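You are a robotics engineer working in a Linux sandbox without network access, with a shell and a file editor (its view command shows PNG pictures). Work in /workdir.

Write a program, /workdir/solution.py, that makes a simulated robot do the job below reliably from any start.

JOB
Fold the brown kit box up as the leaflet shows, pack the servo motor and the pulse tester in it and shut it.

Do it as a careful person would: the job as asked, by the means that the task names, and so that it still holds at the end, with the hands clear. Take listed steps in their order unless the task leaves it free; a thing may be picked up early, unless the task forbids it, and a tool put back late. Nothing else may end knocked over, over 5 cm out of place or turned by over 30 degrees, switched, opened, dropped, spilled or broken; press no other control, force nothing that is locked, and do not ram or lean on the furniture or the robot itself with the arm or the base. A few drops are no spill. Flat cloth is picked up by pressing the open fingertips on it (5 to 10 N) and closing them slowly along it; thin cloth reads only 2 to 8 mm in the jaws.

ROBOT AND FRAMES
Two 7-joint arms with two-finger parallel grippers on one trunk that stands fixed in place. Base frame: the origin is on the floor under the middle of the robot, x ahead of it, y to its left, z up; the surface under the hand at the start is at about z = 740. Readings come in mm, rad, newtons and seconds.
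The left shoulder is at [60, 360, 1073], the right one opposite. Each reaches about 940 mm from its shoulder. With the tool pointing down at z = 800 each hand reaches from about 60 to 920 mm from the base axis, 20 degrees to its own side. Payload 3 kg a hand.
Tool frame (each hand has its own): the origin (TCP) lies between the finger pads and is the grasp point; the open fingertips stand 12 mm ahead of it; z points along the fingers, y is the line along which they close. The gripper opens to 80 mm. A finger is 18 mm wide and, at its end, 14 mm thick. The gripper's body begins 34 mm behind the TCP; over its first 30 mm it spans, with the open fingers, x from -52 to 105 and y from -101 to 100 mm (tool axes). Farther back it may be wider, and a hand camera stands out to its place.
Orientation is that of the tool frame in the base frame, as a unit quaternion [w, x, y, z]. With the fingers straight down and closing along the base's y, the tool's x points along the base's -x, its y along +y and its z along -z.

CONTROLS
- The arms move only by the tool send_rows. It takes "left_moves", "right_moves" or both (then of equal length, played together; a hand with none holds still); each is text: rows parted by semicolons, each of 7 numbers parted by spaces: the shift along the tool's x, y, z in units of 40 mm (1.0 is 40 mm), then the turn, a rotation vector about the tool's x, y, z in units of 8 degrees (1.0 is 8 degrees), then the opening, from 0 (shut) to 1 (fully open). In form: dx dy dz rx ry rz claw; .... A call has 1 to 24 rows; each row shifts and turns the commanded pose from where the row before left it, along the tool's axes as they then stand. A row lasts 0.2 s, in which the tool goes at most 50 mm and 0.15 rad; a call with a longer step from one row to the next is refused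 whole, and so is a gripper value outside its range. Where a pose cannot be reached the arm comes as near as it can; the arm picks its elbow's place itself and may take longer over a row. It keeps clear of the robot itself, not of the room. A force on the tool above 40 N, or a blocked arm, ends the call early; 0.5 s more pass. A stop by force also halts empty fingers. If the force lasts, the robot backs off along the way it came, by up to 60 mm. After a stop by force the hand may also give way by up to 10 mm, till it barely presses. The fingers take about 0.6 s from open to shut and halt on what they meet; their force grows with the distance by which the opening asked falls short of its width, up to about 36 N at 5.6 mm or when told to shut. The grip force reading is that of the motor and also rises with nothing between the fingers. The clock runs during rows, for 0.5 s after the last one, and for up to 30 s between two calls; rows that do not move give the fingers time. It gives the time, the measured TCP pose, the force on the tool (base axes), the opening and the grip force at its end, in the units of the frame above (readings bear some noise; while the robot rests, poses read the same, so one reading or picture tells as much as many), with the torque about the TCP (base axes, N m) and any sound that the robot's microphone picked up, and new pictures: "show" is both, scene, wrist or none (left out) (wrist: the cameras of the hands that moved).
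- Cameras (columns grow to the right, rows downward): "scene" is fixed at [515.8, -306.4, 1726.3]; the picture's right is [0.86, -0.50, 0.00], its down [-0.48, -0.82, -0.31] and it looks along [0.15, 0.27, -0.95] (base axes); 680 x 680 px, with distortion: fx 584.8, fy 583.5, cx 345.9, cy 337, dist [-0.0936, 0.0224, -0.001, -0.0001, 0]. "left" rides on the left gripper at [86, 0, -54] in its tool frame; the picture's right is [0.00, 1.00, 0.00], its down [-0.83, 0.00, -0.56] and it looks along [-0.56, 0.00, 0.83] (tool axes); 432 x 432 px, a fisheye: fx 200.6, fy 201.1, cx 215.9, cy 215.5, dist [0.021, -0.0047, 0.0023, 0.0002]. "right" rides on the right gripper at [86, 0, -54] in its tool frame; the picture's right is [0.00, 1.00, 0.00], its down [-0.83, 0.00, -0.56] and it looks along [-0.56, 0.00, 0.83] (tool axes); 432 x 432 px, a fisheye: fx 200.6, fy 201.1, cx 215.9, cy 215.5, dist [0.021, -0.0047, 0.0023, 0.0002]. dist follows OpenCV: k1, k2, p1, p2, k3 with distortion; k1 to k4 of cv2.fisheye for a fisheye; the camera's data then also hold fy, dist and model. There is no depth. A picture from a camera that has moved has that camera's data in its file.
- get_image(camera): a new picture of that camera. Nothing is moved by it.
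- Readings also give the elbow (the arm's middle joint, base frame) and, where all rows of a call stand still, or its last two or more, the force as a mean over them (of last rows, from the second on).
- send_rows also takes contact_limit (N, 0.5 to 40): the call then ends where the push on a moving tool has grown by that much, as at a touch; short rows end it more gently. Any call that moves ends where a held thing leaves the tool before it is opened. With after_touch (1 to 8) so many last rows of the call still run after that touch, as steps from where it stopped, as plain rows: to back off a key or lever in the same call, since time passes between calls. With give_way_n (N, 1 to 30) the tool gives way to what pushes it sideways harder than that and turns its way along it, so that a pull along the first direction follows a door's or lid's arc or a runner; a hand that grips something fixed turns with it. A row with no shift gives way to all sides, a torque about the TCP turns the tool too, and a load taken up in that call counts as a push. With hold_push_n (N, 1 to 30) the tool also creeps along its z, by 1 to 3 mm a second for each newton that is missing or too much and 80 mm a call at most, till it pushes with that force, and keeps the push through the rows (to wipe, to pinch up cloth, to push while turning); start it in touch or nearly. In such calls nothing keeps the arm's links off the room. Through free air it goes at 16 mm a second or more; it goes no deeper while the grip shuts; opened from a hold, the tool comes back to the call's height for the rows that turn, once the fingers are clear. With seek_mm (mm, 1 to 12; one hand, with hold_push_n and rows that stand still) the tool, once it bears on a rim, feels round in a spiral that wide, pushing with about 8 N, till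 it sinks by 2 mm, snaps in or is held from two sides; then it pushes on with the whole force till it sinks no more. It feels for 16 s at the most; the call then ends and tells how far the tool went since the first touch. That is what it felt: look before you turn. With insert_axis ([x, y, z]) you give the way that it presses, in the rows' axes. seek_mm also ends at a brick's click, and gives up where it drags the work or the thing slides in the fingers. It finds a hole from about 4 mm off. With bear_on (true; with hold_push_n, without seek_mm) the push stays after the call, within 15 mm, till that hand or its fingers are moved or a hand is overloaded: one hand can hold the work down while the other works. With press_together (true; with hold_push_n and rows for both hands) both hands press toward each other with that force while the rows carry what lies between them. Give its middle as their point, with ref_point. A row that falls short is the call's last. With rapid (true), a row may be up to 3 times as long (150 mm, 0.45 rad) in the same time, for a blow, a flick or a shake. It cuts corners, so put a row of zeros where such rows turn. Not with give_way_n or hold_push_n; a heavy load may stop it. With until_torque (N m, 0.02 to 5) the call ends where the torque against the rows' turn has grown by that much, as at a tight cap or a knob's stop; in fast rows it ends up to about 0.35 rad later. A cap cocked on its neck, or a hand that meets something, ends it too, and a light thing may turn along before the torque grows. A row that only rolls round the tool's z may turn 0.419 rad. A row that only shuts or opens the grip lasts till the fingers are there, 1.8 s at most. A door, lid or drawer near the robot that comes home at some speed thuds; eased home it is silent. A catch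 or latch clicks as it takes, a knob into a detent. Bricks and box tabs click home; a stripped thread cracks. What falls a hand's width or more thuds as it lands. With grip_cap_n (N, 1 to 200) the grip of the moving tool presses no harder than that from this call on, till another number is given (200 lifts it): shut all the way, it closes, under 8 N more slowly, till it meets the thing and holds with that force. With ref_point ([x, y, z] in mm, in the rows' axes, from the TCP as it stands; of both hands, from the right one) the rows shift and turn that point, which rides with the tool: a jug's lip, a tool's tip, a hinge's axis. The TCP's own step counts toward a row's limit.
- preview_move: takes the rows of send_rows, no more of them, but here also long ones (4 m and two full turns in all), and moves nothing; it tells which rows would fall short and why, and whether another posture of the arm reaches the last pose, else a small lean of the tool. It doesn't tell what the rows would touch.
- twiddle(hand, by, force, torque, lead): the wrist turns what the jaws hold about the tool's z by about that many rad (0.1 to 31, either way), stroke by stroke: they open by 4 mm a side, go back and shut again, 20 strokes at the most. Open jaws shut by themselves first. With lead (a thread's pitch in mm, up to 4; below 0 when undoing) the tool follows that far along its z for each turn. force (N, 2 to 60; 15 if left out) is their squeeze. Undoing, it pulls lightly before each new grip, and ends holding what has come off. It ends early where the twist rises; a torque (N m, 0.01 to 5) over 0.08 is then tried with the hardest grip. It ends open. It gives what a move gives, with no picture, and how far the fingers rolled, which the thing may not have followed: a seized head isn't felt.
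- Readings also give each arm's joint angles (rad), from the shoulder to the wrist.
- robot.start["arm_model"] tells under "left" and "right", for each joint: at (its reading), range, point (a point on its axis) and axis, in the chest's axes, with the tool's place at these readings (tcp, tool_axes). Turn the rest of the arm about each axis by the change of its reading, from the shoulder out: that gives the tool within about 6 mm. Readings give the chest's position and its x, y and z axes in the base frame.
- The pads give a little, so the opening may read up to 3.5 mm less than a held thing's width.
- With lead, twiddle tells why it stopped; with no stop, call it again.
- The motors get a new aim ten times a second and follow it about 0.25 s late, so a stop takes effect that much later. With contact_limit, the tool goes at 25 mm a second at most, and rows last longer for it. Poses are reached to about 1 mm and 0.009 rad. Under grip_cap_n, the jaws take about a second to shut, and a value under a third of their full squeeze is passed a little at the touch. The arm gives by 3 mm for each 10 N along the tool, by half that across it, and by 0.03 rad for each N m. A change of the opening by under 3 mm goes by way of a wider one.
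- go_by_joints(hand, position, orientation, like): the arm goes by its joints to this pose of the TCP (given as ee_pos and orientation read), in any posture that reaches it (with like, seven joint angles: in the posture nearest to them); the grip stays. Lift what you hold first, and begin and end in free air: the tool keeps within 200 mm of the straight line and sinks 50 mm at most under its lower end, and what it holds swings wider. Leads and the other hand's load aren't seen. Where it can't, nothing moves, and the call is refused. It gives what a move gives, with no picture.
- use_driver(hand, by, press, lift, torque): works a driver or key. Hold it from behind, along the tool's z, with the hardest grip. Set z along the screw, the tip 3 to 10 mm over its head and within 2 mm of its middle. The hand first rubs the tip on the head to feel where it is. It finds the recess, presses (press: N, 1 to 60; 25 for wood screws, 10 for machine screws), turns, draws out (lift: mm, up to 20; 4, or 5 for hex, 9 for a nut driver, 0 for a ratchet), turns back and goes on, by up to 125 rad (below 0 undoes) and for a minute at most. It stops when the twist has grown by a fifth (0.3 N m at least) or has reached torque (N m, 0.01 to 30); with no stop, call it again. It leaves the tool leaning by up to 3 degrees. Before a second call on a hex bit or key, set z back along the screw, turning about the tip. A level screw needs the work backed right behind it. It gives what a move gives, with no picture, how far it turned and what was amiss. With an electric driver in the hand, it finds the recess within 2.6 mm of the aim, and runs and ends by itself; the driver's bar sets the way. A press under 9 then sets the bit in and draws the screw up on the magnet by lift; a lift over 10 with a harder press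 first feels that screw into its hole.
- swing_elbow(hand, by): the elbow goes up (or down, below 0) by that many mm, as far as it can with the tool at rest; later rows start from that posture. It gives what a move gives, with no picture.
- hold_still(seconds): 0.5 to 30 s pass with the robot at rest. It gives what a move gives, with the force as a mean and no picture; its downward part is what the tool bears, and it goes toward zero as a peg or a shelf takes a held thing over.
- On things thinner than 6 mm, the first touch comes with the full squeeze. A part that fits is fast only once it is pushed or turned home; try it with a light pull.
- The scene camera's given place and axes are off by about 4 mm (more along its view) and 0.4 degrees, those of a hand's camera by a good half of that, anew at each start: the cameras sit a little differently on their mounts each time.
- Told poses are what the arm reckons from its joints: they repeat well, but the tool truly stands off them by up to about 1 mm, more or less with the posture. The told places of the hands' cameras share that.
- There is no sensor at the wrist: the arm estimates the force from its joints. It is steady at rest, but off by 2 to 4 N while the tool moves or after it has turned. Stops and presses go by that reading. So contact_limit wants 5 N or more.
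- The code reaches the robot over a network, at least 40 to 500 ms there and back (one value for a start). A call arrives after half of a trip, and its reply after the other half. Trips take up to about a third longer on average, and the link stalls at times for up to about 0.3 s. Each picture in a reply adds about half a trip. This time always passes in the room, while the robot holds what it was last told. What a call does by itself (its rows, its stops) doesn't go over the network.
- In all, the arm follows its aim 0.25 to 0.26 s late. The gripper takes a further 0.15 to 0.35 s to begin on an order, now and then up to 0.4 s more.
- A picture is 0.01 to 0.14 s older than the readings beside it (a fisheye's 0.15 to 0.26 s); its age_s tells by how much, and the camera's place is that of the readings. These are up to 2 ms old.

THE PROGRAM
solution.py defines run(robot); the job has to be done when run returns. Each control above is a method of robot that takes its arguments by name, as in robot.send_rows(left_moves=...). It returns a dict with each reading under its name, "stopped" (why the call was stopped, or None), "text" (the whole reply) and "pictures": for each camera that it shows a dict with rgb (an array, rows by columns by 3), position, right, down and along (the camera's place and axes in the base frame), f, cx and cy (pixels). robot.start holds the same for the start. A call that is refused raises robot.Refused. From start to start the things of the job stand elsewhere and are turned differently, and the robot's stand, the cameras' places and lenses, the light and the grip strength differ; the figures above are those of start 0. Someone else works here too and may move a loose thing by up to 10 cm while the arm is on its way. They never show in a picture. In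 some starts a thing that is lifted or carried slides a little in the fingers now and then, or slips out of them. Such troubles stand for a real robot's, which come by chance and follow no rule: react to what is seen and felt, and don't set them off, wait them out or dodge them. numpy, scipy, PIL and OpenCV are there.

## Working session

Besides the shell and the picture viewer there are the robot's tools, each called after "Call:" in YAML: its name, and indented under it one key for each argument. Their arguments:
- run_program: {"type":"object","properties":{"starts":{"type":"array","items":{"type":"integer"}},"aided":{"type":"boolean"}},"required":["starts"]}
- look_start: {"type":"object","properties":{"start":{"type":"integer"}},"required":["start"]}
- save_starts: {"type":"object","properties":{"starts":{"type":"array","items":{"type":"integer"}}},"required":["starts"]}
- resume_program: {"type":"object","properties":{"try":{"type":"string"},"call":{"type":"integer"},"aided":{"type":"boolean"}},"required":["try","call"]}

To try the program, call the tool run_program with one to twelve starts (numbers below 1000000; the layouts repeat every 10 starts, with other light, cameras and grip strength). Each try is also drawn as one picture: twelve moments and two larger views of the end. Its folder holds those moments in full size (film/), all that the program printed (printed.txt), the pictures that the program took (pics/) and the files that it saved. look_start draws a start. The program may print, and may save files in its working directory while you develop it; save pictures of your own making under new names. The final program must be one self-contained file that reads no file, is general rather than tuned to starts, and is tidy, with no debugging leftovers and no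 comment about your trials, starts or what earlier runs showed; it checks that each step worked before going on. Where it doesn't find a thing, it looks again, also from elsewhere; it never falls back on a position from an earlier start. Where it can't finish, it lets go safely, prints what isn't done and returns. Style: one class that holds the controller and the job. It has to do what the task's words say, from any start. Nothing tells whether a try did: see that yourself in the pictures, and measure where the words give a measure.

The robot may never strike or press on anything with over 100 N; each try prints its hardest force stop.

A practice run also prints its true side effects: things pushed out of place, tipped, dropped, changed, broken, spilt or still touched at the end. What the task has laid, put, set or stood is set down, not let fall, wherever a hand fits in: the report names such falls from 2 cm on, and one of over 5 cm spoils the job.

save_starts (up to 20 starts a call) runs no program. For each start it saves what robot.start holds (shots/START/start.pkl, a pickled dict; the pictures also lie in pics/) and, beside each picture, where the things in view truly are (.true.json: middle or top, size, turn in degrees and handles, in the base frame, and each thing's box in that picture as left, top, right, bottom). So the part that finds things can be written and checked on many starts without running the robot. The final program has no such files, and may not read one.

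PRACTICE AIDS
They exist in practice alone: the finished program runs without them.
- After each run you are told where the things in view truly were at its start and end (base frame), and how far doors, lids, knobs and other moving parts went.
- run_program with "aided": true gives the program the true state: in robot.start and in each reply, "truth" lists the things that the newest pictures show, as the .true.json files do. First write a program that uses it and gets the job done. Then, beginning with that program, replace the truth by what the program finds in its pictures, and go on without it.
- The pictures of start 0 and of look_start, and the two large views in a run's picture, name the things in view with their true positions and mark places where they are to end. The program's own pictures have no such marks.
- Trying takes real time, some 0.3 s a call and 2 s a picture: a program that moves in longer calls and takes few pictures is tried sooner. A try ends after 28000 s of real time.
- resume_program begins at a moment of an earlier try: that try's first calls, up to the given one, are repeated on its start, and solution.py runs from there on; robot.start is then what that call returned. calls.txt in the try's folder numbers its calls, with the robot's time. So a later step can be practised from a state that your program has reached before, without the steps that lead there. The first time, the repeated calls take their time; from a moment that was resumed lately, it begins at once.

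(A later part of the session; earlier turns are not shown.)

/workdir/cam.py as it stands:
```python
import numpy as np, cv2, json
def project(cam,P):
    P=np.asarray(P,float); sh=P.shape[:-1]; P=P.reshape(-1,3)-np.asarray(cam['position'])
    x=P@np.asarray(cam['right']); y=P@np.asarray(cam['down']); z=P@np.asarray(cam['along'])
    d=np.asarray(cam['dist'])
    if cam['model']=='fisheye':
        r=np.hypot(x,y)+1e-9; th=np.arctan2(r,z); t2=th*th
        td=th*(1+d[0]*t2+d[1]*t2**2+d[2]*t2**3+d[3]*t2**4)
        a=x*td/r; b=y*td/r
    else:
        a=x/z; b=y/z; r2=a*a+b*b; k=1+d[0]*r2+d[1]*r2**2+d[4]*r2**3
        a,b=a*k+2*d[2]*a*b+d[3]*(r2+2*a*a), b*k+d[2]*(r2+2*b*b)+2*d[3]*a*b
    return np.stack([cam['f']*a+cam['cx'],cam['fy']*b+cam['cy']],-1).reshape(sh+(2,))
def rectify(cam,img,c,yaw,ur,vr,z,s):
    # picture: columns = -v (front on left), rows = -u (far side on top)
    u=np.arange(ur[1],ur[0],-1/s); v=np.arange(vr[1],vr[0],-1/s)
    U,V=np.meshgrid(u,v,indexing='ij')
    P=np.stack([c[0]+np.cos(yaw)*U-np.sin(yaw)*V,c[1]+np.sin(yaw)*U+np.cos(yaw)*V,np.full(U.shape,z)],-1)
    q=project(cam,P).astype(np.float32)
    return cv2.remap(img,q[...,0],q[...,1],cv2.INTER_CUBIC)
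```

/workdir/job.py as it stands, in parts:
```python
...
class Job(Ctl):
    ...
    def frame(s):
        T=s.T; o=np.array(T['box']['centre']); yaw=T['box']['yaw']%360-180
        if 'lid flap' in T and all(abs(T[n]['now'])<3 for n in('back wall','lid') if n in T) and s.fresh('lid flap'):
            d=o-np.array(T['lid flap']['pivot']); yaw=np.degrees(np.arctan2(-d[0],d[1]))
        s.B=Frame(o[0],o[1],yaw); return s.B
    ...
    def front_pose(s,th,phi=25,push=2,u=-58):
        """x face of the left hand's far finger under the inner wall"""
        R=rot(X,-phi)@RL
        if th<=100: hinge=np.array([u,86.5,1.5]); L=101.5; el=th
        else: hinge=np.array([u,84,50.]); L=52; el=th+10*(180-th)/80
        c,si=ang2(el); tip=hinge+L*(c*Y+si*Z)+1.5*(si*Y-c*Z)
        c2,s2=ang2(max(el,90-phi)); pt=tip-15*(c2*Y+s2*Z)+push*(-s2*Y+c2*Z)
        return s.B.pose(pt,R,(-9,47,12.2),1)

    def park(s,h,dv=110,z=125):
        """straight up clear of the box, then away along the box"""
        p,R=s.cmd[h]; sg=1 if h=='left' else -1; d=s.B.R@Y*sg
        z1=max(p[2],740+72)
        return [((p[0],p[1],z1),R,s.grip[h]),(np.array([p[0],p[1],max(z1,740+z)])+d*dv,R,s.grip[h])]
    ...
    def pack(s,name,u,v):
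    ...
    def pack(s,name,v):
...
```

```bash
mkdir -p /workdir/src; cd /workdir/src; cat > head.py <<'E'
"""Fold the brown kit box, pack the servo motor and the pulse tester in it, and shut it.

Lengths are in mm and angles in degrees. Box axes: u runs across the box (away from the robot),
v toward its front wall, and heights count from the table. A box place is (x, y, yaw); a waypoint
is (TCP position, tool axes, opening).

A fingertip cannot get under flat card on a table, so the blank is first slid till part of it
overhangs the table's edge. Card springs back, so every crease is folded well past its angle.
"""
import re

import cv2
import numpy as np
from scipy.spatial.transform import Rotation

X, Y, Z = np.eye(3)
HANDS = ('left', 'right')
SHOULDER = {'left': np.array([60., 360.]), 'right': np.array([60., -360.])}
SIDEWAYS = {'left': -90., 'right': 90.}  # yaw that turns a hand's camera away from the other hand
TABLE = 740.
TIP = 12.2  # from the TCP to the fingertips
REACH = 780.  # from the shoulder, with the tool upright
RIM = 6.  # bare table between its edge and the green mat
HOVER = 150.
TRIES = 4

# Each panel: the panel it hangs on, the way it points when flat, and its crease's distance that way.
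HINGES = {
    'far side': ('base', X, 81.5), 'near side': ('base', -X, 81.5),
    'far front ear': ('far side', Y, 83.), 'near front ear': ('near side', Y, 83.),
    'far back ear': ('far side', -Y, 83.), 'near back ear': ('near side', -Y, 83.),
    'front wall': ('base', Y, 86.5), 'wall top': ('front wall', Y, 134.5),
    'inner wall': ('wall top', Y, 141.5),
    'back wall': ('base', -Y, 86.5), 'lid': ('back wall', -Y, 134.5), 'flap': ('lid', -Y, 297.5),
    'far wing': ('lid', X, 77.), 'near wing': ('lid', -X, 77.),
}
# Convex outlines (u, v) in the flat blank; each is mirrored to the near side as well.
MIDDLE_OUTLINES = {
    'base': [(81.5, -86.5), (81.5, 86.5)],
    'front wall': [(82.4, 86.5), (82.4, 134.5)],
    'wall top': [(78.4, 134.5), (78.4, 141.5)],
    'inner wall': [(78.4, 141.5), (75.8, 186.4)],
    'back wall': [(81., -134.5), (81., -86.5)],
    'lid': [(77., -297.5), (77., -134.5)],
    'flap': [(60., -337.), (72., -297.5)],
}
SIDE_OUTLINES = {
    'side': [(81.5, -83.), (129.5, -83.), (129.5, 83.), (81.5, 83.)],
    'front ear': [(85.5, 83.), (127.3, 83.), (127.3, 122.4), (118., 142.4), (85.5, 142.4)],
    'back ear': [(85.5, -138.4), (118., -138.4), (127.3, -118.4), (127.3, -83.), (85.5, -83.)],
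    'wing': [(77., -290.), (116.5, -275.), (116.5, -184.5), (109., -167.), (100., -154.),
             (90., -145.), (77., -140.)],
}
TAB = [(28., 186.4), (61., 186.4), (61., 189.5), (28., 189.5)]
FRONT_END, FLAP_END = 186.4, -337.

# Length, width and height of the things to pack.
ITEMS = {'servo motor': (54., 42., 20.), 'pulse tester': (64., 40., 21.)}


def turn(axis, angle):
    return Rotation.from_rotvec(np.radians(angle) * np.asarray(axis) / np.linalg.norm(axis)).as_matrix()


def facing(yaw):
    """Tool axes with the fingers straight down; at yaw 0 they close along y."""
    return turn(Z, yaw) @ np.diag([-1., 1., -1.])


def ray(angle):
    return np.array([np.cos(np.radians(angle)), np.sin(np.radians(angle))])


def span(start, end, step):
    """Values after start up to end, at most step apart."""
    return np.linspace(start, end, int(abs(end - start) / step) + 2)[1:]


class KitBoxJob:
    def __init__(self, robot):
        self.robot = robot
        self.reply = robot.start
        self.aim = {hand: self.measured(hand, self.reply[hand + '_opening']) for hand in HANDS}
        self.heard = ''
        self.carrying = False
        self.views = []
        self.mounts = np.zeros(12)  # shift and turn of each hand's camera on its mount
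        self.mount_weight = np.diag(np.tile(np.repeat([2.5, 0.25], 3), 2) ** -2.)
        self.edge = None  # a place on the table's edge, with u pointing onto the table
        self.box = None
        self.folds = dict.fromkeys(HINGES, 0.)
        self.items = {}  # last seen (x, y, yaw) of each thing to pack
        self.free = None  # map of the bare mat

E
cat > motion.py <<'E'
    # ---- Moving ----

    def measured(self, hand, opening):
        w, x, y, z = self.reply[hand + '_orientation']
        axes = Rotation.from_quat([x, y, z, w]).as_matrix()
        return np.array(self.reply[hand + '_ee_pos'], float), axes, min(opening, 80.)

    def force(self, hand):
        return np.array(self.reply[hand + '_wrist_force'], float)

    def move(self, step=40., **arguments):
        """Take one or both hands through waypoints; True if a contact_limit ended the move."""
        paths = {hand: arguments.pop(hand) for hand in HANDS if hand in arguments}
        rows = {hand: [self.aim[hand]] for hand in paths}
        for i in range(max(map(len, paths.values()))):
            legs, count = {}, 1
            for hand, path in paths.items():
                (p0, axes0, _), (p1, axes1, opening) = rows[hand][-1], path[min(i, len(path) - 1)]
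                spin = Rotation.from_matrix(axes0.T @ axes1).as_rotvec()
                legs[hand] = p0, p1 - p0, axes0, spin, opening
                count = max(count, np.linalg.norm(p1 - p0) / step, np.linalg.norm(spin) / 0.13)
            for t in np.arange(1, np.ceil(count) + 1) / np.ceil(count):
                for hand, (p0, shift, axes0, spin, opening) in legs.items():
                    rows[hand].append((p0 + t * shift, axes0 @ Rotation.from_rotvec(t * spin).as_matrix(), opening))
        for first in range(1, max(map(len, rows.values())), 24):
            stop = self.send({hand: path[first:first + 24] for hand, path in rows.items()}, arguments)
            if not stop:
                continue
            if 'held thing' in stop and not self.carrying:
                rest = first + int(re.search(r'row (\d+)', stop).group(1))
                return self.move(step, **{hand: path[rest:] or path[-1:] for hand, path in rows.items()}, **arguments)
            if 'contact_limit' in arguments and not re.search('held thing|out of reach', stop):
                return True
            raise RuntimeError(stop)
        return False

    def send(self, rows, options):
        """Play up to 24 rows and return why they were cut short, if they were."""
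        moves = {}
        for hand, path in rows.items():
            lines = []
            for (p0, axes0, _), (p1, axes1, opening) in zip([self.aim[hand]] + path, path):
                spin = Rotation.from_matrix(axes0.T @ axes1).as_rotvec(degrees=True)
                lines.append(' '.join('%.5f' % n for n in (*axes0.T @ (p1 - p0) / 40, *spin / 8, opening / 80)))
            moves[hand + '_moves'] = ';'.join(lines)
        self.reply = self.robot.send_rows(**moves, **options)
        self.aim.update({hand: path[-1] for hand, path in rows.items()})
        self.heard += ' '.join(re.findall('heard:.*', self.reply['text']))
        short = re.search('.*out of reach.*', self.reply['text'])
        stop = self.reply['stopped'] or (short and short.group())
        if stop:
            self.aim = {hand: self.measured(hand, self.aim[hand][2]) for hand in HANDS}
        return stop

    def go(self, hand, *path, **options):
        return self.move(**{hand: list(path)}, **options)

    def grip(self, hand, opening, **options):
        """Set the fingers where the hand stands and return the opening that they come to."""
        self.go(hand, *[self.aim[hand][:2] + (opening,)] * 3, **options)
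        return self.reply[hand + '_opening']

    def point(self, spot, place=None):
        """Base-frame position of a spot given in the axes of a place (the box's if left out)."""
        x, y, yaw = self.box if place is None else place
        return np.asarray(spot, float) @ turn(Z, yaw).T + (x, y, TABLE)

    def local(self, position, place=None):
        x, y, yaw = self.box if place is None else place
        return (np.array([position[0] - x, position[1] - y, 0.]) @ turn(Z, yaw))[:2]

    def at(self, spot, axes, opening=80., part=(0., 0., TIP), place=None):
        """Waypoint that puts a part of the tool on a spot; spot and axes are in box axes."""
        axes = turn(Z, (self.box if place is None else place)[2]) @ axes
        return self.point(spot, place) - axes @ part, axes, opening

    def shifted(self, waypoint, u=0., v=0., up=0.):
        return (waypoint[0] + turn(Z, self.box[2]) @ (u, v, up),) + waypoint[1:]

    @staticmethod
    def over(waypoint, height=HOVER):
        x, y, z = waypoint[0]
        return (np.array([x, y, max(z, TABLE + TIP + height)]),) + waypoint[1:]

    def approach(self, **goals):
        """Come down from above: briskly to a little over each goal, then slowly onto it."""
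        self.move(**{hand: [self.over(w), self.over(w, w[0][2] - TABLE + 35)] for hand, w in goals.items()})
        self.move(10., **{hand: [w] for hand, w in goals.items()})

    def rise(self):
        """Lift both hands straight up, gently while they may still touch something."""
        if any(self.aim[hand][0][2] < TABLE + HOVER for hand in HANDS):
            heights = {hand: min(HOVER, self.aim[hand][0][2] - TABLE + 8) for hand in HANDS}
            self.move(25., **{hand: [self.over(self.aim[hand], heights[hand]), self.over(self.aim[hand])]
                              for hand in HANDS})

    def lower_elbows(self):
        """With the elbows out to the sides the wrists have room to lean and turn."""
        for hand in HANDS:
            height = self.reply[hand + '_elbow'][2]
            if height > 1230:
                self.reply = self.robot.swing_elbow(hand=hand, by=float(1170 - height))

    @staticmethod
    def sunk(hand, waypoint, depth):
        """Aim deeper, and a little inward, since a pressing arm gives way outward."""
        outward = waypoint[0][:2] - SHOULDER[hand]
        return (waypoint[0] - depth * np.append(0.3 * outward / np.linalg.norm(outward), 1.),) + waypoint[1:]

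    def bear(self, hand, newtons):
        """Trim a pressing hand's depth till it presses with that force."""
        for _ in range(4):
            force = self.force(hand)[2]
            if abs(force - newtons) < 3.5:
                return
            give = np.clip((self.reply[hand + '_ee_pos'][2] - self.aim[hand][0][2]) / max(force, 1.), 0.25, 0.5)
            self.go(hand, self.sunk(hand, self.aim[hand], np.clip((newtons - force) * give, -5., 6.)), step=3.)
        if self.force(hand)[2] < newtons / 2:
            raise RuntimeError('the %s hand finds nothing to press on' % hand)

    def press(self, hand, waypoint, newtons):
        self.approach(**{hand: self.shifted(waypoint, up=6)})
        self.go(hand, self.sunk(hand, waypoint, 4.), step=4.)
        self.bear(hand, newtons)

    def let_go(self):
        """After a stop: set down what is carried, open the fingers and lift the hands."""
        for hand in HANDS:
            if self.carrying == hand and self.reply[hand + '_opening'] > 10:
                position, axes, opening = self.aim[hand]
                self.go(hand, (np.append(position[:2], TABLE + TIP + 5), axes, opening), contact_limit=7.)
        self.carrying = False
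        for hand in HANDS:
            if self.aim[hand][2] < 1:
                self.grip(hand, min(80., self.reply[hand + '_opening'] + 16), grip_cap_n=200.)
        self.rise()

E
cat > fold.py <<'E'
    # ---- Sliding the box ----

    def by_edge(self, inset, y):
        """The place square to the table's edge whose middle lies that far in from it."""
        x0, y0, yaw = self.edge
        return np.append(self.point((inset, y - y0, 0.), self.edge)[:2], yaw)

    def tray_place(self):
        """Where the walls are folded: the near side and the ends of the blank overhang."""
        return self.by_edge(41., -125.)

    def lid_place(self):
        """Where the lid is folded: the left hand must reach its root."""
        across = self.edge[0] - 10.
        return self.by_edge(33., SHOULDER['left'][1] + 160. - np.sqrt(770. ** 2 - across ** 2))

    def stands_at(self, place, inset=3., along=12., yaw=1.5):
        u, v = self.local(self.box, place)
        return abs(u) < inset and abs(v) < along and abs(self.box[2] - place[2]) < yaw

    def glide(self, start, goal):
        """Places from start to goal, easing in and out."""
        count = int((np.linalg.norm(goal[:2] - start[:2]) + 6 * abs(goal[2] - start[2])) / 12) + 2
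        return [start + (goal - start) * t for t in (1 - np.cos(np.linspace(0, np.pi, count + 1)[1:])) / 2]

    def slide_blank(self):
        """Clamp the flat blank end to end between the shut fingers and slide it to the edge."""
        goal = self.tray_place()
        start = self.box.copy()
        while np.linalg.norm(self.point((-12., FRONT_END + 17, 0.), start)[:2] - SHOULDER['left']) > REACH:
            start[:2] += 2 * ray(start[2] + 90)
            if start[1] > SHOULDER['left'][1]:
                raise RuntimeError('the blank is out of reach')
        heights = dict.fromkeys(HANDS, 0.)

        def jaw(hand, place, gap, up=0.):
            v = FRONT_END + 9 + gap if hand == 'left' else FLAP_END - 9 - gap
            return self.at((-8., v, heights[hand] + up), facing(SIDEWAYS[hand]), 0., place=place)

        self.approach(left=jaw('left', start, 8., 25.), right=jaw('right', self.box, 8., 25.))
        for hand, place in (('left', start), ('right', self.box)):
            if self.go(hand, jaw(hand, place, 8., -4.), step=5., contact_limit=7.):
                heights[hand] = self.reply[hand + '_ee_pos'][2] - TABLE - TIP
            if heights[hand] > 2:
                raise RuntimeError('the %s fingers came down on something' % hand)
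            self.go(hand, jaw(hand, place, 8., 0.8))
        slack = self.force('left') - self.force('right')
        for gap in (-1.5, -2.3, -3.1):
            self.move(4., **{hand: [jaw(hand, start, gap, 0.8)] for hand in HANDS})
            if (self.force('left') - self.force('right') - slack)[:2] @ ray(start[2] + 90) > 9:
                break
        self.move(**{hand: [jaw(hand, place, gap, 0.8) for place in self.glide(start, goal)] for hand in HANDS})
        self.move(5., **{hand: [jaw(hand, goal, 8., 1.)] for hand in HANDS})
        self.box = goal
        self.look()

    def drag_tray(self, goal):
        """Pinch the finished front wall and drag the box by it."""
        self.approach(left=self.at((0., 83., 30.), facing(0), 40.))
        if not 5 < self.grip('left', 0., grip_cap_n=200.) < 15:
            raise RuntimeError('the front wall is not between the fingers')
        self.go('left', *[self.at((0., 83., 30.), facing(0), 0., place=place) for place in self.glide(self.box, goal)])
        self.grip('left', 40.)
        self.box = goal
        self.look()

    def push_onto_table(self, goal):
        """Push the shut box by its near wall till none of it overhangs."""
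        def fingers(place, gap):
            return self.at((-92. - gap, 0., 18.), facing(0), place=place)

        self.park('left')
        self.approach(right=fingers(self.box, 10.))
        self.go('right', fingers(self.box, 0.), *[fingers(place, 0.) for place in self.glide(self.box, goal)],
                fingers(goal, 12.), step=8.)
        self.box = goal
        self.look('back wall', 'lid')

    # ---- Folding ----

    def scoop(self, crease, outward, length, angle, tilt, depth=12., push=2., lean=0.):
        """The right hand's outer pad under the free edge of a panel that stands at that angle."""
        def plane(a):
            cos, sin = ray(a)
            return cos * outward + sin * Z, cos * Z - sin * outward

        along, inward = plane(angle)
        edge = np.asarray(crease) + length * along - 1.5 * inward
        along, inward = plane(max(angle, 90 - tilt))
        axes = turn(np.cross(Z, outward), tilt) @ turn(X, lean) @ facing(90)
        return self.at(edge - depth * along + push * inward, axes, part=(0., -40. * outward[0], TIP))

    def fold_far(self, crease, length, held, v, fold, lean):
        """Fold a panel that lies on the table: rock the card over the table's edge to get under it."""
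        pivot = np.array([-self.local(self.point((0., held[1], 0.)), self.edge)[0], 0., 0.])

        def rocked(spot, rock):
            return pivot + turn(Y, -rock) @ (np.asarray(spot) - pivot)

        def holder(rock, depth):
            return self.sunk('left', self.at(rocked((*held, 3.), rock), turn(Y, -rock) @ facing(-90)), depth)

        def finger(rock, angle, depth, push=2., tilt=18.):
            return self.scoop(rocked((crease, v, 1.5), rock), X, length, angle, tilt, depth, push, lean)

        rock = 9.
        room = rocked((crease + length, v, 1.5), rock)[2] - 8.3 - 9 * ray(lean)[1]
        deepest = room / ray(18)[0]
        ready = finger(rock, rock, deepest, -12.)
        self.approach(left=self.shifted(holder(0., 0.), up=6), right=self.shifted(ready, up=10))
        self.move(5., left=[holder(0., 0.)] + [holder(a, 4.) for a in np.linspace(0., rock, 4)], right=[ready])
        self.go('right', finger(rock, rock, deepest, 3.), step=5.)
        shares = span(0., 1., 0.21)
        self.move(left=[holder(rock * (1 - t), 4 + 4 * t) for t in shares],
                  right=[finger(rock * (1 - t), rock + (38 - rock) * t, deepest + (12 - deepest) * t, 4.)
                         for t in shares])
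        self.bear('left', 24.)
        self.crease(lambda angle, tilt: finger(0., angle, 12. if angle < 60 else 10., tilt=tilt), 38., 18., *fold)

    def fold_near(self, crease, length, v, fold, lean):
        """Fold a panel that overhangs the table's edge."""
        def finger(angle, tilt, push=2.):
            return self.scoop((-crease, v, 1.5), -X, length, angle, tilt, 14. if angle < 60 else 12., push, lean)

        self.approach(right=finger(0., 25., -8.))
        self.crease(finger, 0., 25., *fold)

    def crease(self, finger, start, tilt, most, last_tilt):
        """Sweep a panel over, hold it there, and let it come back on the finger."""
        def path(angles):
            return [finger(a, np.interp(a, [120., most], [tilt, last_tilt])) for a in angles]

        self.go('right', *path([start, *span(start, most, 9.)] + [most] * 10), *path(span(most, 0.46 * most, 9.)))

    def fold_side(self, side):
        if side == 'far':
            self.fold_far(81.5, 48., (-28., 58.), -58., (160., 25.), 0.)
        else:
            self.press('left', self.at((5., 97., 3.), facing(-180)), 22.)
            self.fold_near(81.5, 48., -62., (156., 25.), 0.)
        self.look(side + ' side')

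    def fold_wing(self, side):
        if side == 'far':
            self.fold_far(77., 39.5, (-23., -153.), -258., (175., 6.), 15.)
        else:
            self.press('left', self.at((12., -160., 3.), facing(-90), 40.), 22.)
            self.fold_near(77., 39.5, -262., (175., 6.), 15.)
        self.look(side + ' wing')

    def fold_ears(self, end, ears):
        """Swing each ear in with one finger, then pinch it against its side wall."""
        if end == 'back':
            hand, forward, gap = 'right', -Y, 12.
            self.press('left', self.at((5., 97., 3.), facing(-180)), 22.)
        else:
            hand, forward, gap = 'left', Y, 15.
            self.press('right', self.at((0., -58., 3.), facing(90)), 22.)
        for ear in ears:
            inward = -X if ear.startswith('far') else X

            def finger(out, across, swing, opening, up=0.):
                cos, sin = ray(swing)
                along, ahead = cos * forward + sin * inward, cos * inward - sin * forward
                cos, sin = ray(18)
                x_axis, z_axis = -cos * ahead - sin * Z, sin * ahead - cos * Z
                y_axis = np.cross(z_axis, x_axis)
                spot = (83. + out) * forward + (across - 83.5) * inward + (13. + up) * Z
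                part = (-9., np.sign(y_axis @ along) * (opening / 2 + 7), TIP)
                return self.at(spot, np.column_stack([x_axis, y_axis, z_axis]), opening, part)

            arc = [finger(*44 * ray(a - 2), max(a, 8.), 50.) for a in np.linspace(0., 90., 12)]
            pinch, loose = finger(-29., gap + 7.5, 90., gap), finger(-29., 36., 90., 44.)
            self.approach(**{hand: finger(44., -22., 8., 50.)})
            self.go(hand, *arc, finger(-29., 36., 90., 42.), pinch, pinch, pinch, step=12.)
            self.go(hand, loose, loose, finger(0., 42., 90., 50., 4.), finger(10., 42., 90., 50., 60.), step=20.)
            self.go(hand, self.over(self.aim[hand]))
        self.look(*ears)

    def lift_end(self, hand, edge, angle, u, lean, depth, push=2.):
        """A leaning hand's far finger under the free edge (v, height) of a panel at one end."""
        sign = 1. if hand == 'left' else -1.
        cos, sin = ray(max(angle, 90 - lean))
        v, height = np.asarray(edge) - depth * np.array([sign * cos, sin]) + push * np.array([-sign * sin, cos])
        return self.at((u, v, height), turn(X, -sign * lean) @ facing(SIDEWAYS[hand]), part=(-9., sign * 47., TIP))

    def raise_front(self):
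        """Swing the front wall up by its overhanging corner and tip its top over the ears."""
        def finger(angle, push=2.):
            crease, length = ((86.5, 1.5), 101.5) if angle <= 100 else ((84., 50.), 52.)
            slope = angle if angle <= 100 else angle + (180 - angle) / 8
            return self.lift_end('left', crease + length * ray(slope) + 1.5 * ray(slope - 90), slope, -58., 25., 15., push)

        self.press('right', self.at((0., -58., 3.), facing(90)), 22.)
        self.approach(left=finger(0., -10.))
        self.go('left', *map(finger, [*span(0., 100., 8.), *span(100., 170., 9.)]))
        self.go('left', *map(finger, [*span(170., 100., 9.), *span(100., 50., 9.)]), finger(50., -20.))
        self.look('front wall', 'wall top', 'inner wall')

    def lock_front(self):
        """Roll the inner wall down over the ears and press on the wall's top till the tabs click."""
        def fingers(angle):
            lean = np.interp(angle, [215., 262.], [20., 0.])
            crease = np.array([np.interp(angle, [100., 190.], [83., 79.5]), np.interp(angle, [100., 190.], [55., 49.5])])
            if angle < 160:
                length, opening, pad = np.interp(angle, [100., 160.], [32., 40.]), 44., -36.
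            else:
                length = np.interp(angle, [160., 220.], [26., 30.])
                opening = np.clip((90.5 - crease[0] - length * ray(angle)[0] - ray(angle)[1]) / ray(lean)[0], 0., 44.)
                pad = -opening / 2
            spot = (40., *crease + length * ray(angle) + ray(angle - 90))
            return self.at(spot, turn(X, -lean) @ facing(0), opening, (0., pad, TIP))

        def astride(v, height, opening):
            return self.at((40., v, height), facing(0), opening)

        start = 100. if self.folds['inner wall'] < 35 else 165.
        self.press('right', self.at((0., -58., 3.), facing(90)), 22.)
        self.approach(left=self.shifted(fingers(start), v=60, up=-6))
        self.go('left', fingers(start), *map(fingers, span(start, 230., 8.)), astride(80., 16., 31.), step=15.)
        self.heard = ''
        self.grip('left', 20.)
        self.go('left', astride(83., 12., 11.), astride(83., 9., 11.), step=5.)
        for _ in range(2):
            self.grip('left', 0., grip_cap_n=200.)
            self.go('left', self.sunk('left', astride(83., 7., 0.), 8.), step=4.)
            self.bear('left', 30.)
            for cap in (15., 8., 4.):
                self.grip('left', 0., grip_cap_n=cap)
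            if self.heard.count('click') > 1:
                break
        self.go('left', astride(83., 9., 0.), step=5.)
        self.grip('left', 30., grip_cap_n=200.)
        self.look('front wall')

    @staticmethod
    def on_lid(wall, slope, length, out=1.5):
        """(v, height) of a spot on the lid's outside; wall and slope are angles from flat."""
        spot = (86.5, 1.5) + 48 * ray(wall) + length * ray(slope) + out * ray(slope - 90)
        return spot * (-1., 1.)

    def hold_front(self, newtons):
        """Press on the front wall's top, leaning away from the lid's path."""
        self.press('left', self.at((0., 83., 51.5), turn(X, -35) @ facing(-90), 50., (9., 0., TIP)), newtons)

    def raise_back(self):
        """Swing the lid over till the back wall stands upright; both spring half way back."""
        def by_edge(slope, push=2.5):
            wall = np.interp(slope, [0., 15., 60., 135.], [0., 8., 33., 88.])
            lean = np.interp(slope, [5., 30., 80., 135.], [25., 42., 42., 25.])
            depth = np.interp(slope, [0., 30.], [14., 18.])
            return self.lift_end('right', self.on_lid(wall, slope, 202.5), slope, -53., lean, depth, push)

        def fingertips(v, height, lean):
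            return self.at((0., v, max(height, 11.)), turn(X, lean) @ facing(90), 40., (-9., 0., TIP))

        def from_behind(slope):
            wall = np.interp(slope, [0., 60., 135.], [0., 38., 88.])
            length = np.interp(slope, [0., 20., 50., 135.], [167., 156., 140., 146.])
            return fingertips(*self.on_lid(wall, slope, length), np.interp(slope, [0., 40., 80., 135.], [25., 42., 42., 25.]))

        self.hold_front(15.)
        if self.folds['flap'] < 20:
            finger, start = by_edge, by_edge(0., -10.)
        else:
            finger, start = from_behind, fingertips(-336., 11., 25.)
        self.approach(right=start)
        self.go('right', finger(0.), step=10.)
        self.go('right', *map(finger, span(0., 135., 4.5)))
        self.go('right', *map(finger, span(135., 42., 5.)), self.shifted(finger(42.), v=-50))
        self.folds['back wall'], self.folds['lid'] = 37., 17.
        self.look('back wall', 'lid')

    def lay_lid_down(self):
        """Lay the lid back on the table, which backs it while its wings are creased."""
        def finger(slope, gap=0.):
            wall = np.interp(slope, [8., 54.], [0., 37.])
            return self.at((0., *self.on_lid(wall, slope, 180., -1.5 - gap)), facing(90), 40., (9., 0., TIP))

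        slope = self.folds['back wall'] + self.folds['lid']
        self.hold_front(15.)
        self.go('right', self.over(self.aim['right'], 260.), self.over(finger(slope, 30.), 260.), finger(slope, 30.))
        self.go('right', *map(finger, [*span(slope, 0., 4.)] + [0.] * 10), *map(finger, span(0., 25., 6.)))
        self.folds['back wall'], self.folds['lid'] = 1., 4.
        self.look('back wall', 'lid')

    def fold_flap(self):
        def finger(angle, push=2.):
            edge = ((297.5, 1.5) + 39.5 * ray(angle) + 1.5 * ray(angle - 90)) * (-1., 1.)
            return self.lift_end('right', edge, angle, -53., 25., 12., push)

        self.press('left', self.at((12., -160., 3.), facing(-90), 40.), 22.)
        self.approach(right=finger(0., -10.))
        self.go('right', *map(finger, [*span(0., 100., 9.), *span(100., 45., 9.)]), finger(45., -20.))
        self.look('flap')

    def shut_lid(self):
        """The right hand cradles back wall and lid and lowers them; the left tucks the flap in."""
        def behind(slope):
            wall = np.interp(slope, [54., 100.], [37., 68.])
            return self.at((0., *self.on_lid(wall, slope, 148.)), turn(X, 35) @ facing(0), part=(0., 101., -34.))

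        def fingertip(slope):
            wall, lean = np.interp(slope, [100., 135.], [68., 88.]), np.interp(slope, [100., 135.], [35., 45.])
            return self.at((0., *self.on_lid(wall, slope, 82.)), turn(X, lean) @ facing(0), part=(0., 54., TIP))

        def cradle(ajar):
            """The rear finger holds the back wall upright and the front one the lid that far open."""
            offset = 1.5 - ray(ajar + 90) @ (-2., -16.5)
            lean = ajar + np.degrees(np.arcsin(offset / 80))
            return self.at((0., -88.5, 33.), turn(X, lean) @ facing(0), part=(0., -40., TIP))

        def tucker(v, height):
            return self.at((0., v, height), turn(X, -30) @ facing(-90), 50., (-9., 0., TIP))

        def on_flap(ajar, fold):
            return tucker(*(-86.5, 49.5) + 163 * ray(ajar) + 25 * ray(ajar - fold) + 1.5 * ray(ajar - fold + 90))

        self.hold_front(10.)
        start = self.shifted(behind(54.), v=-35)
        self.go('right', self.shifted(start, v=-40, up=90), start)
        self.go('right', *map(behind, span(48., 100., 6.)), *map(fingertip, span(97., 135., 5.5)), cradle(41.))
        self.go('left', self.shifted(self.aim['left'], up=20), self.shifted(self.aim['left'], v=70, up=30), step=20.)
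        self.go('right', *map(cradle, span(41., 22., 4.)))
        self.go('left', self.shifted(on_flap(22., 35.), v=40, up=10), on_flap(22., 35.),
                *[on_flap(22., fold) for fold in span(35., 98., 9.5)], step=20.)
        self.move(left=[on_flap(18., 101.), on_flap(14., 104.), tucker(75., 64.), tucker(76., 64.)],
                  right=[cradle(ajar) for ajar in (18., 14., 12., 10.)])
        self.go('left', tucker(90., 66.), tucker(130., 100.), step=15.)
        self.go('right', *map(cradle, (7., 4., 1., -1., -2., -2.)))
        self.go('right', self.shifted(cradle(-2.), v=-8, up=8), self.shifted(cradle(-2.), v=-40, up=70),
                self.shifted(cradle(-2.), v=-220, up=120), step=20.)
        self.look('back wall', 'lid', 'flap')

E
```

```text
(no output)
```

```bash
cd /workdir; cat > t4.py <<'E'
import json,glob,pickle,numpy as np,cv2
from cam import *
np.set_printoptions(precision=2,suppress=True,linewidth=200)
def truth(s): return {t['name']:t for f in glob.glob(f'shots/{s}/pics/*.true.json') for t in json.load(open(f))['things']}
tiles=[]
for s in range(20):
    st=pickle.load(open(f'shots/{s}/start.pkl','rb')); T=truth(s)
    c=st['pictures']['left']; im=cv2.GaussianBlur(c['rgb'].astype(np.float32),(0,0),.7)+4
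    red=np.log(im[...,0]/im[...,1]); blue=np.log(im[...,2]/im[...,1]); g=im[...,1]
    m=(red<-.1)&(blue<.1)&(g>25); r0,b0,g0=np.median(red[m]),np.median(blue[m]),np.median(g[m])
    def col(P,r=2):
        q=project(c,np.array(P,float)); x,y=int(round(q[0])),int(round(q[1]))
        if not(5<x<427 and 5<y<350): return '      -        '
        sl=np.s_[y-r:y+r+1,x-r:x+r+1]
        return '%4.2f %5.2f %5.2f'%(np.median(g[sl])/g0,np.median(red[sl])-r0,np.median(blue[sl])-b0)
    print(s,'g0 %3.0f %5.2f %5.2f sd %.3f'%(g0,r0,b0,1.48*np.median(abs(red[m]-r0))),'| card',col(T['brown kit box']['centre']),'| floor',col([300,c['position'][1],0]),'| servo',col(T['servo motor']['centre'],5),'| tester',col(T['pulse tester']['centre'],4),'| filter',col(np.array(T['clogged carbon filter']['centre'])+[0,-35,0]))
# close-up of the servo
f=sorted(glob.glob('runs/030*/pics/*left.png'))[0]; c=json.load(open(f[:-3]+'json')); im=cv2.imread(f)
a=[rectify(c,im,(675,140),np.radians(103),(-40,40),(-40,40),z,6) for z in(760,750)]
f=sorted(glob.glob('runs/030*/pics/*left.png'))[3]; c=json.load(open(f[:-3]+'json')); im=cv2.imread(f)
a.append(rectify(c,im,(792,145),np.radians(164),(-40,40),(-40,40),761,6))
a=np.hstack(a); a=(255*(a/255.)**.6).astype(np.uint8)
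for k in range(0,a.shape[1],60): a[::6,k]=(0,255,255)
for k in range(0,480,60): a[k,::6]=(0,255,255)
cv2.imwrite('v/s.png',a)
E
python3 t4.py
```

```text
0 g0  96 -0.20 -0.27 sd 0.022 | card 1.05  0.49 -0.13 | floor 1.62  0.35  0.01 | servo 0.56  0.28  0.17 | tester 0.83 -0.13  0.68 | filter 1.21  0.35 -0.03
1 g0 130 -0.26 -0.18 sd 0.022 | card 1.06  0.48 -0.13 | floor 1.84  0.33  0.01 | servo 1.16  0.28  0.17 | tester 1.22  0.10  0.50 | filter 1.25  0.35 -0.03
2 g0 113 -0.28 -0.24 sd 0.025 | card 1.05  0.48 -0.13 | floor 1.44  0.36 -0.00 | servo 0.42  0.33  0.07 | tester 0.90  0.04  0.54 | filter 1.33  0.35 -0.01
3 g0 151 -0.29 -0.21 sd 0.026 | card 1.04  0.47 -0.13 | floor 1.72  0.29  0.05 | servo 0.70  0.26  0.17 | tester 0.86 -0.13  0.65 | filter 1.25  0.35 -0.01
4 g0 125 -0.18 -0.28 sd 0.022 | card 1.09  0.47 -0.12 | floor 1.54  0.34  0.02 | servo 0.76  0.28  0.16 | tester 0.85 -0.17  0.72 | filter 1.22  0.34 -0.03
5 g0 102 -0.24 -0.26 sd 0.023 | card 1.04  0.49 -0.14 | floor 1.63  0.35  0.01 | servo 0.54  0.28  0.17 | tester 1.22  0.08  0.54 | filter 1.30  0.34 -0.01
6 g0 103 -0.27 -0.24 sd 0.023 | card 0.89  0.49 -0.15 | floor 1.55  0.34 -0.02 | servo 0.47  0.28  0.17 | tester 1.09  0.05  0.55 | filter 1.35  0.34 -0.01
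7 g0 113 -0.22 -0.24 sd 0.023 | card 1.03  0.48 -0.14 | floor 1.84  0.33  0.02 | servo 0.72  0.29  0.16 | tester 0.88 -0.04  0.65 | filter 1.22  0.35 -0.03
8 g0 124 -0.21 -0.26 sd 0.022 | card 1.08  0.47 -0.14 | floor 1.84  0.32  0.02 | servo 0.44  0.29  0.15 | tester 0.86  0.03  0.60 | filter 1.27  0.34 -0.02
9 g0 108 -0.26 -0.20 sd 0.022 | card 1.14  0.47 -0.13 | floor 1.54  0.34 -0.01 | servo 1.19  0.27  0.16 | tester 0.99  0.03  0.55 | filter 1.36  0.33 -0.01
10 g0 160 -0.22 -0.26 sd 0.024 | card 0.91  0.48 -0.14 | floor 1.46  0.33  0.02 | servo 0.60  0.28  0.17 | tester 0.91 -0.01  0.57 | filter 1.28  0.34 -0.00
11 g0 119 -0.25 -0.25 sd 0.023 | card 1.07  0.48 -0.13 | floor 1.58  0.34  0.02 | servo 0.73  0.28  0.17 | tester 1.11  0.04  0.57 | filter 1.11  0.35 -0.03
12 g0 102 -0.28 -0.22 sd 0.023 | card 1.08  0.48 -0.13 | floor 1.48  0.36  0.00 | servo 0.41  0.35  0.07 | tester 0.91  0.10  0.52 | filter 1.26  0.35 -0.03
13 g0 124 -0.27 -0.27 sd 0.026 | card 1.14  0.46 -0.12 | floor 1.73  0.35  0.03 | servo 0.70  0.27  0.16 | tester 0.93 -0.02  0.63 | filter 1.21  0.35 -0.03
14 g0  96 -0.26 -0.27 sd 0.022 | card 1.07  0.49 -0.13 | floor 1.64  0.35  0.02 | servo 1.18  0.29  0.17 | tester 0.86 -0.15  0.73 | filter 1.18  0.36 -0.03
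15 g0 119 -0.25 -0.21 sd 0.024 | card 1.09  0.47 -0.13 | floor 1.72  0.35  0.01 | servo 0.48  0.29  0.16 | tester 0.93 -0.03  0.62 | filter 1.28  0.35 -0.02
16 g0 123 -0.36 -0.17 sd 0.028 | card 0.93  0.49 -0.14 | floor 1.58  0.35  0.01 | servo 0.50  0.28  0.16 | tester 0.93 -0.06  0.63 | filter 1.33  0.35 -0.02Traceback (most recent call last):
  File "/workdir/t4.py", line 16, in <module>
    print(s,'g0 %3.0f %5.2f %5.2f sd %.3f'%(g0,r0,b0,1.48*np.median(abs(red[m]-r0))),'| card',col(T['brown kit box']['centre']),'| floor',col([300,c['position'][1],0]),'| servo',col(T['servo motor']['centre'],5),'| tester',col(T['pulse tester']['centre'],4),'| filter',col(np.array(T['clogged carbon filter']['centre'])+[0,-35,0]))
                                                                                                                                                                                                                                                                                          ~^^^^^^^^^^^^^^^^^^^^^^^^^
KeyError: 'clogged carbon filter'
```

View /workdir/v/s.png

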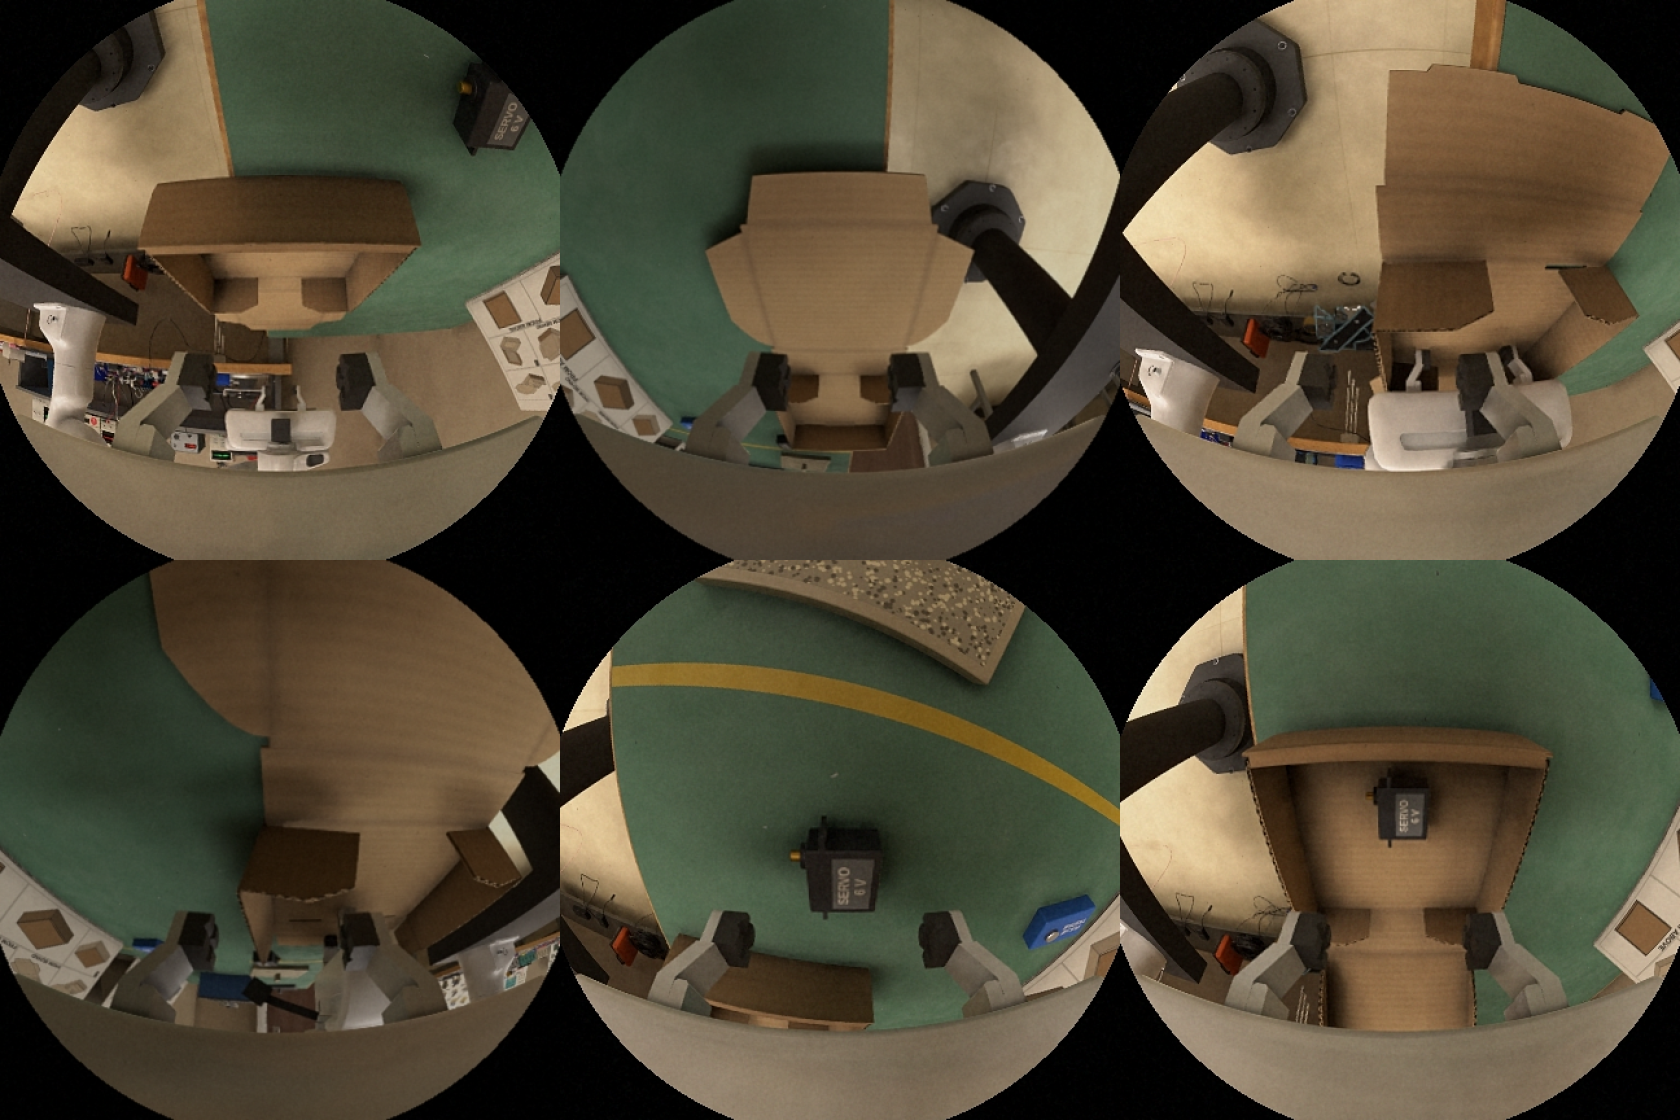

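```bash
cd /workdir; sed -i 's/for s in range(20):/for s in range(0):/' t4.py; python3 t4.py
```

```text
(no output)
```

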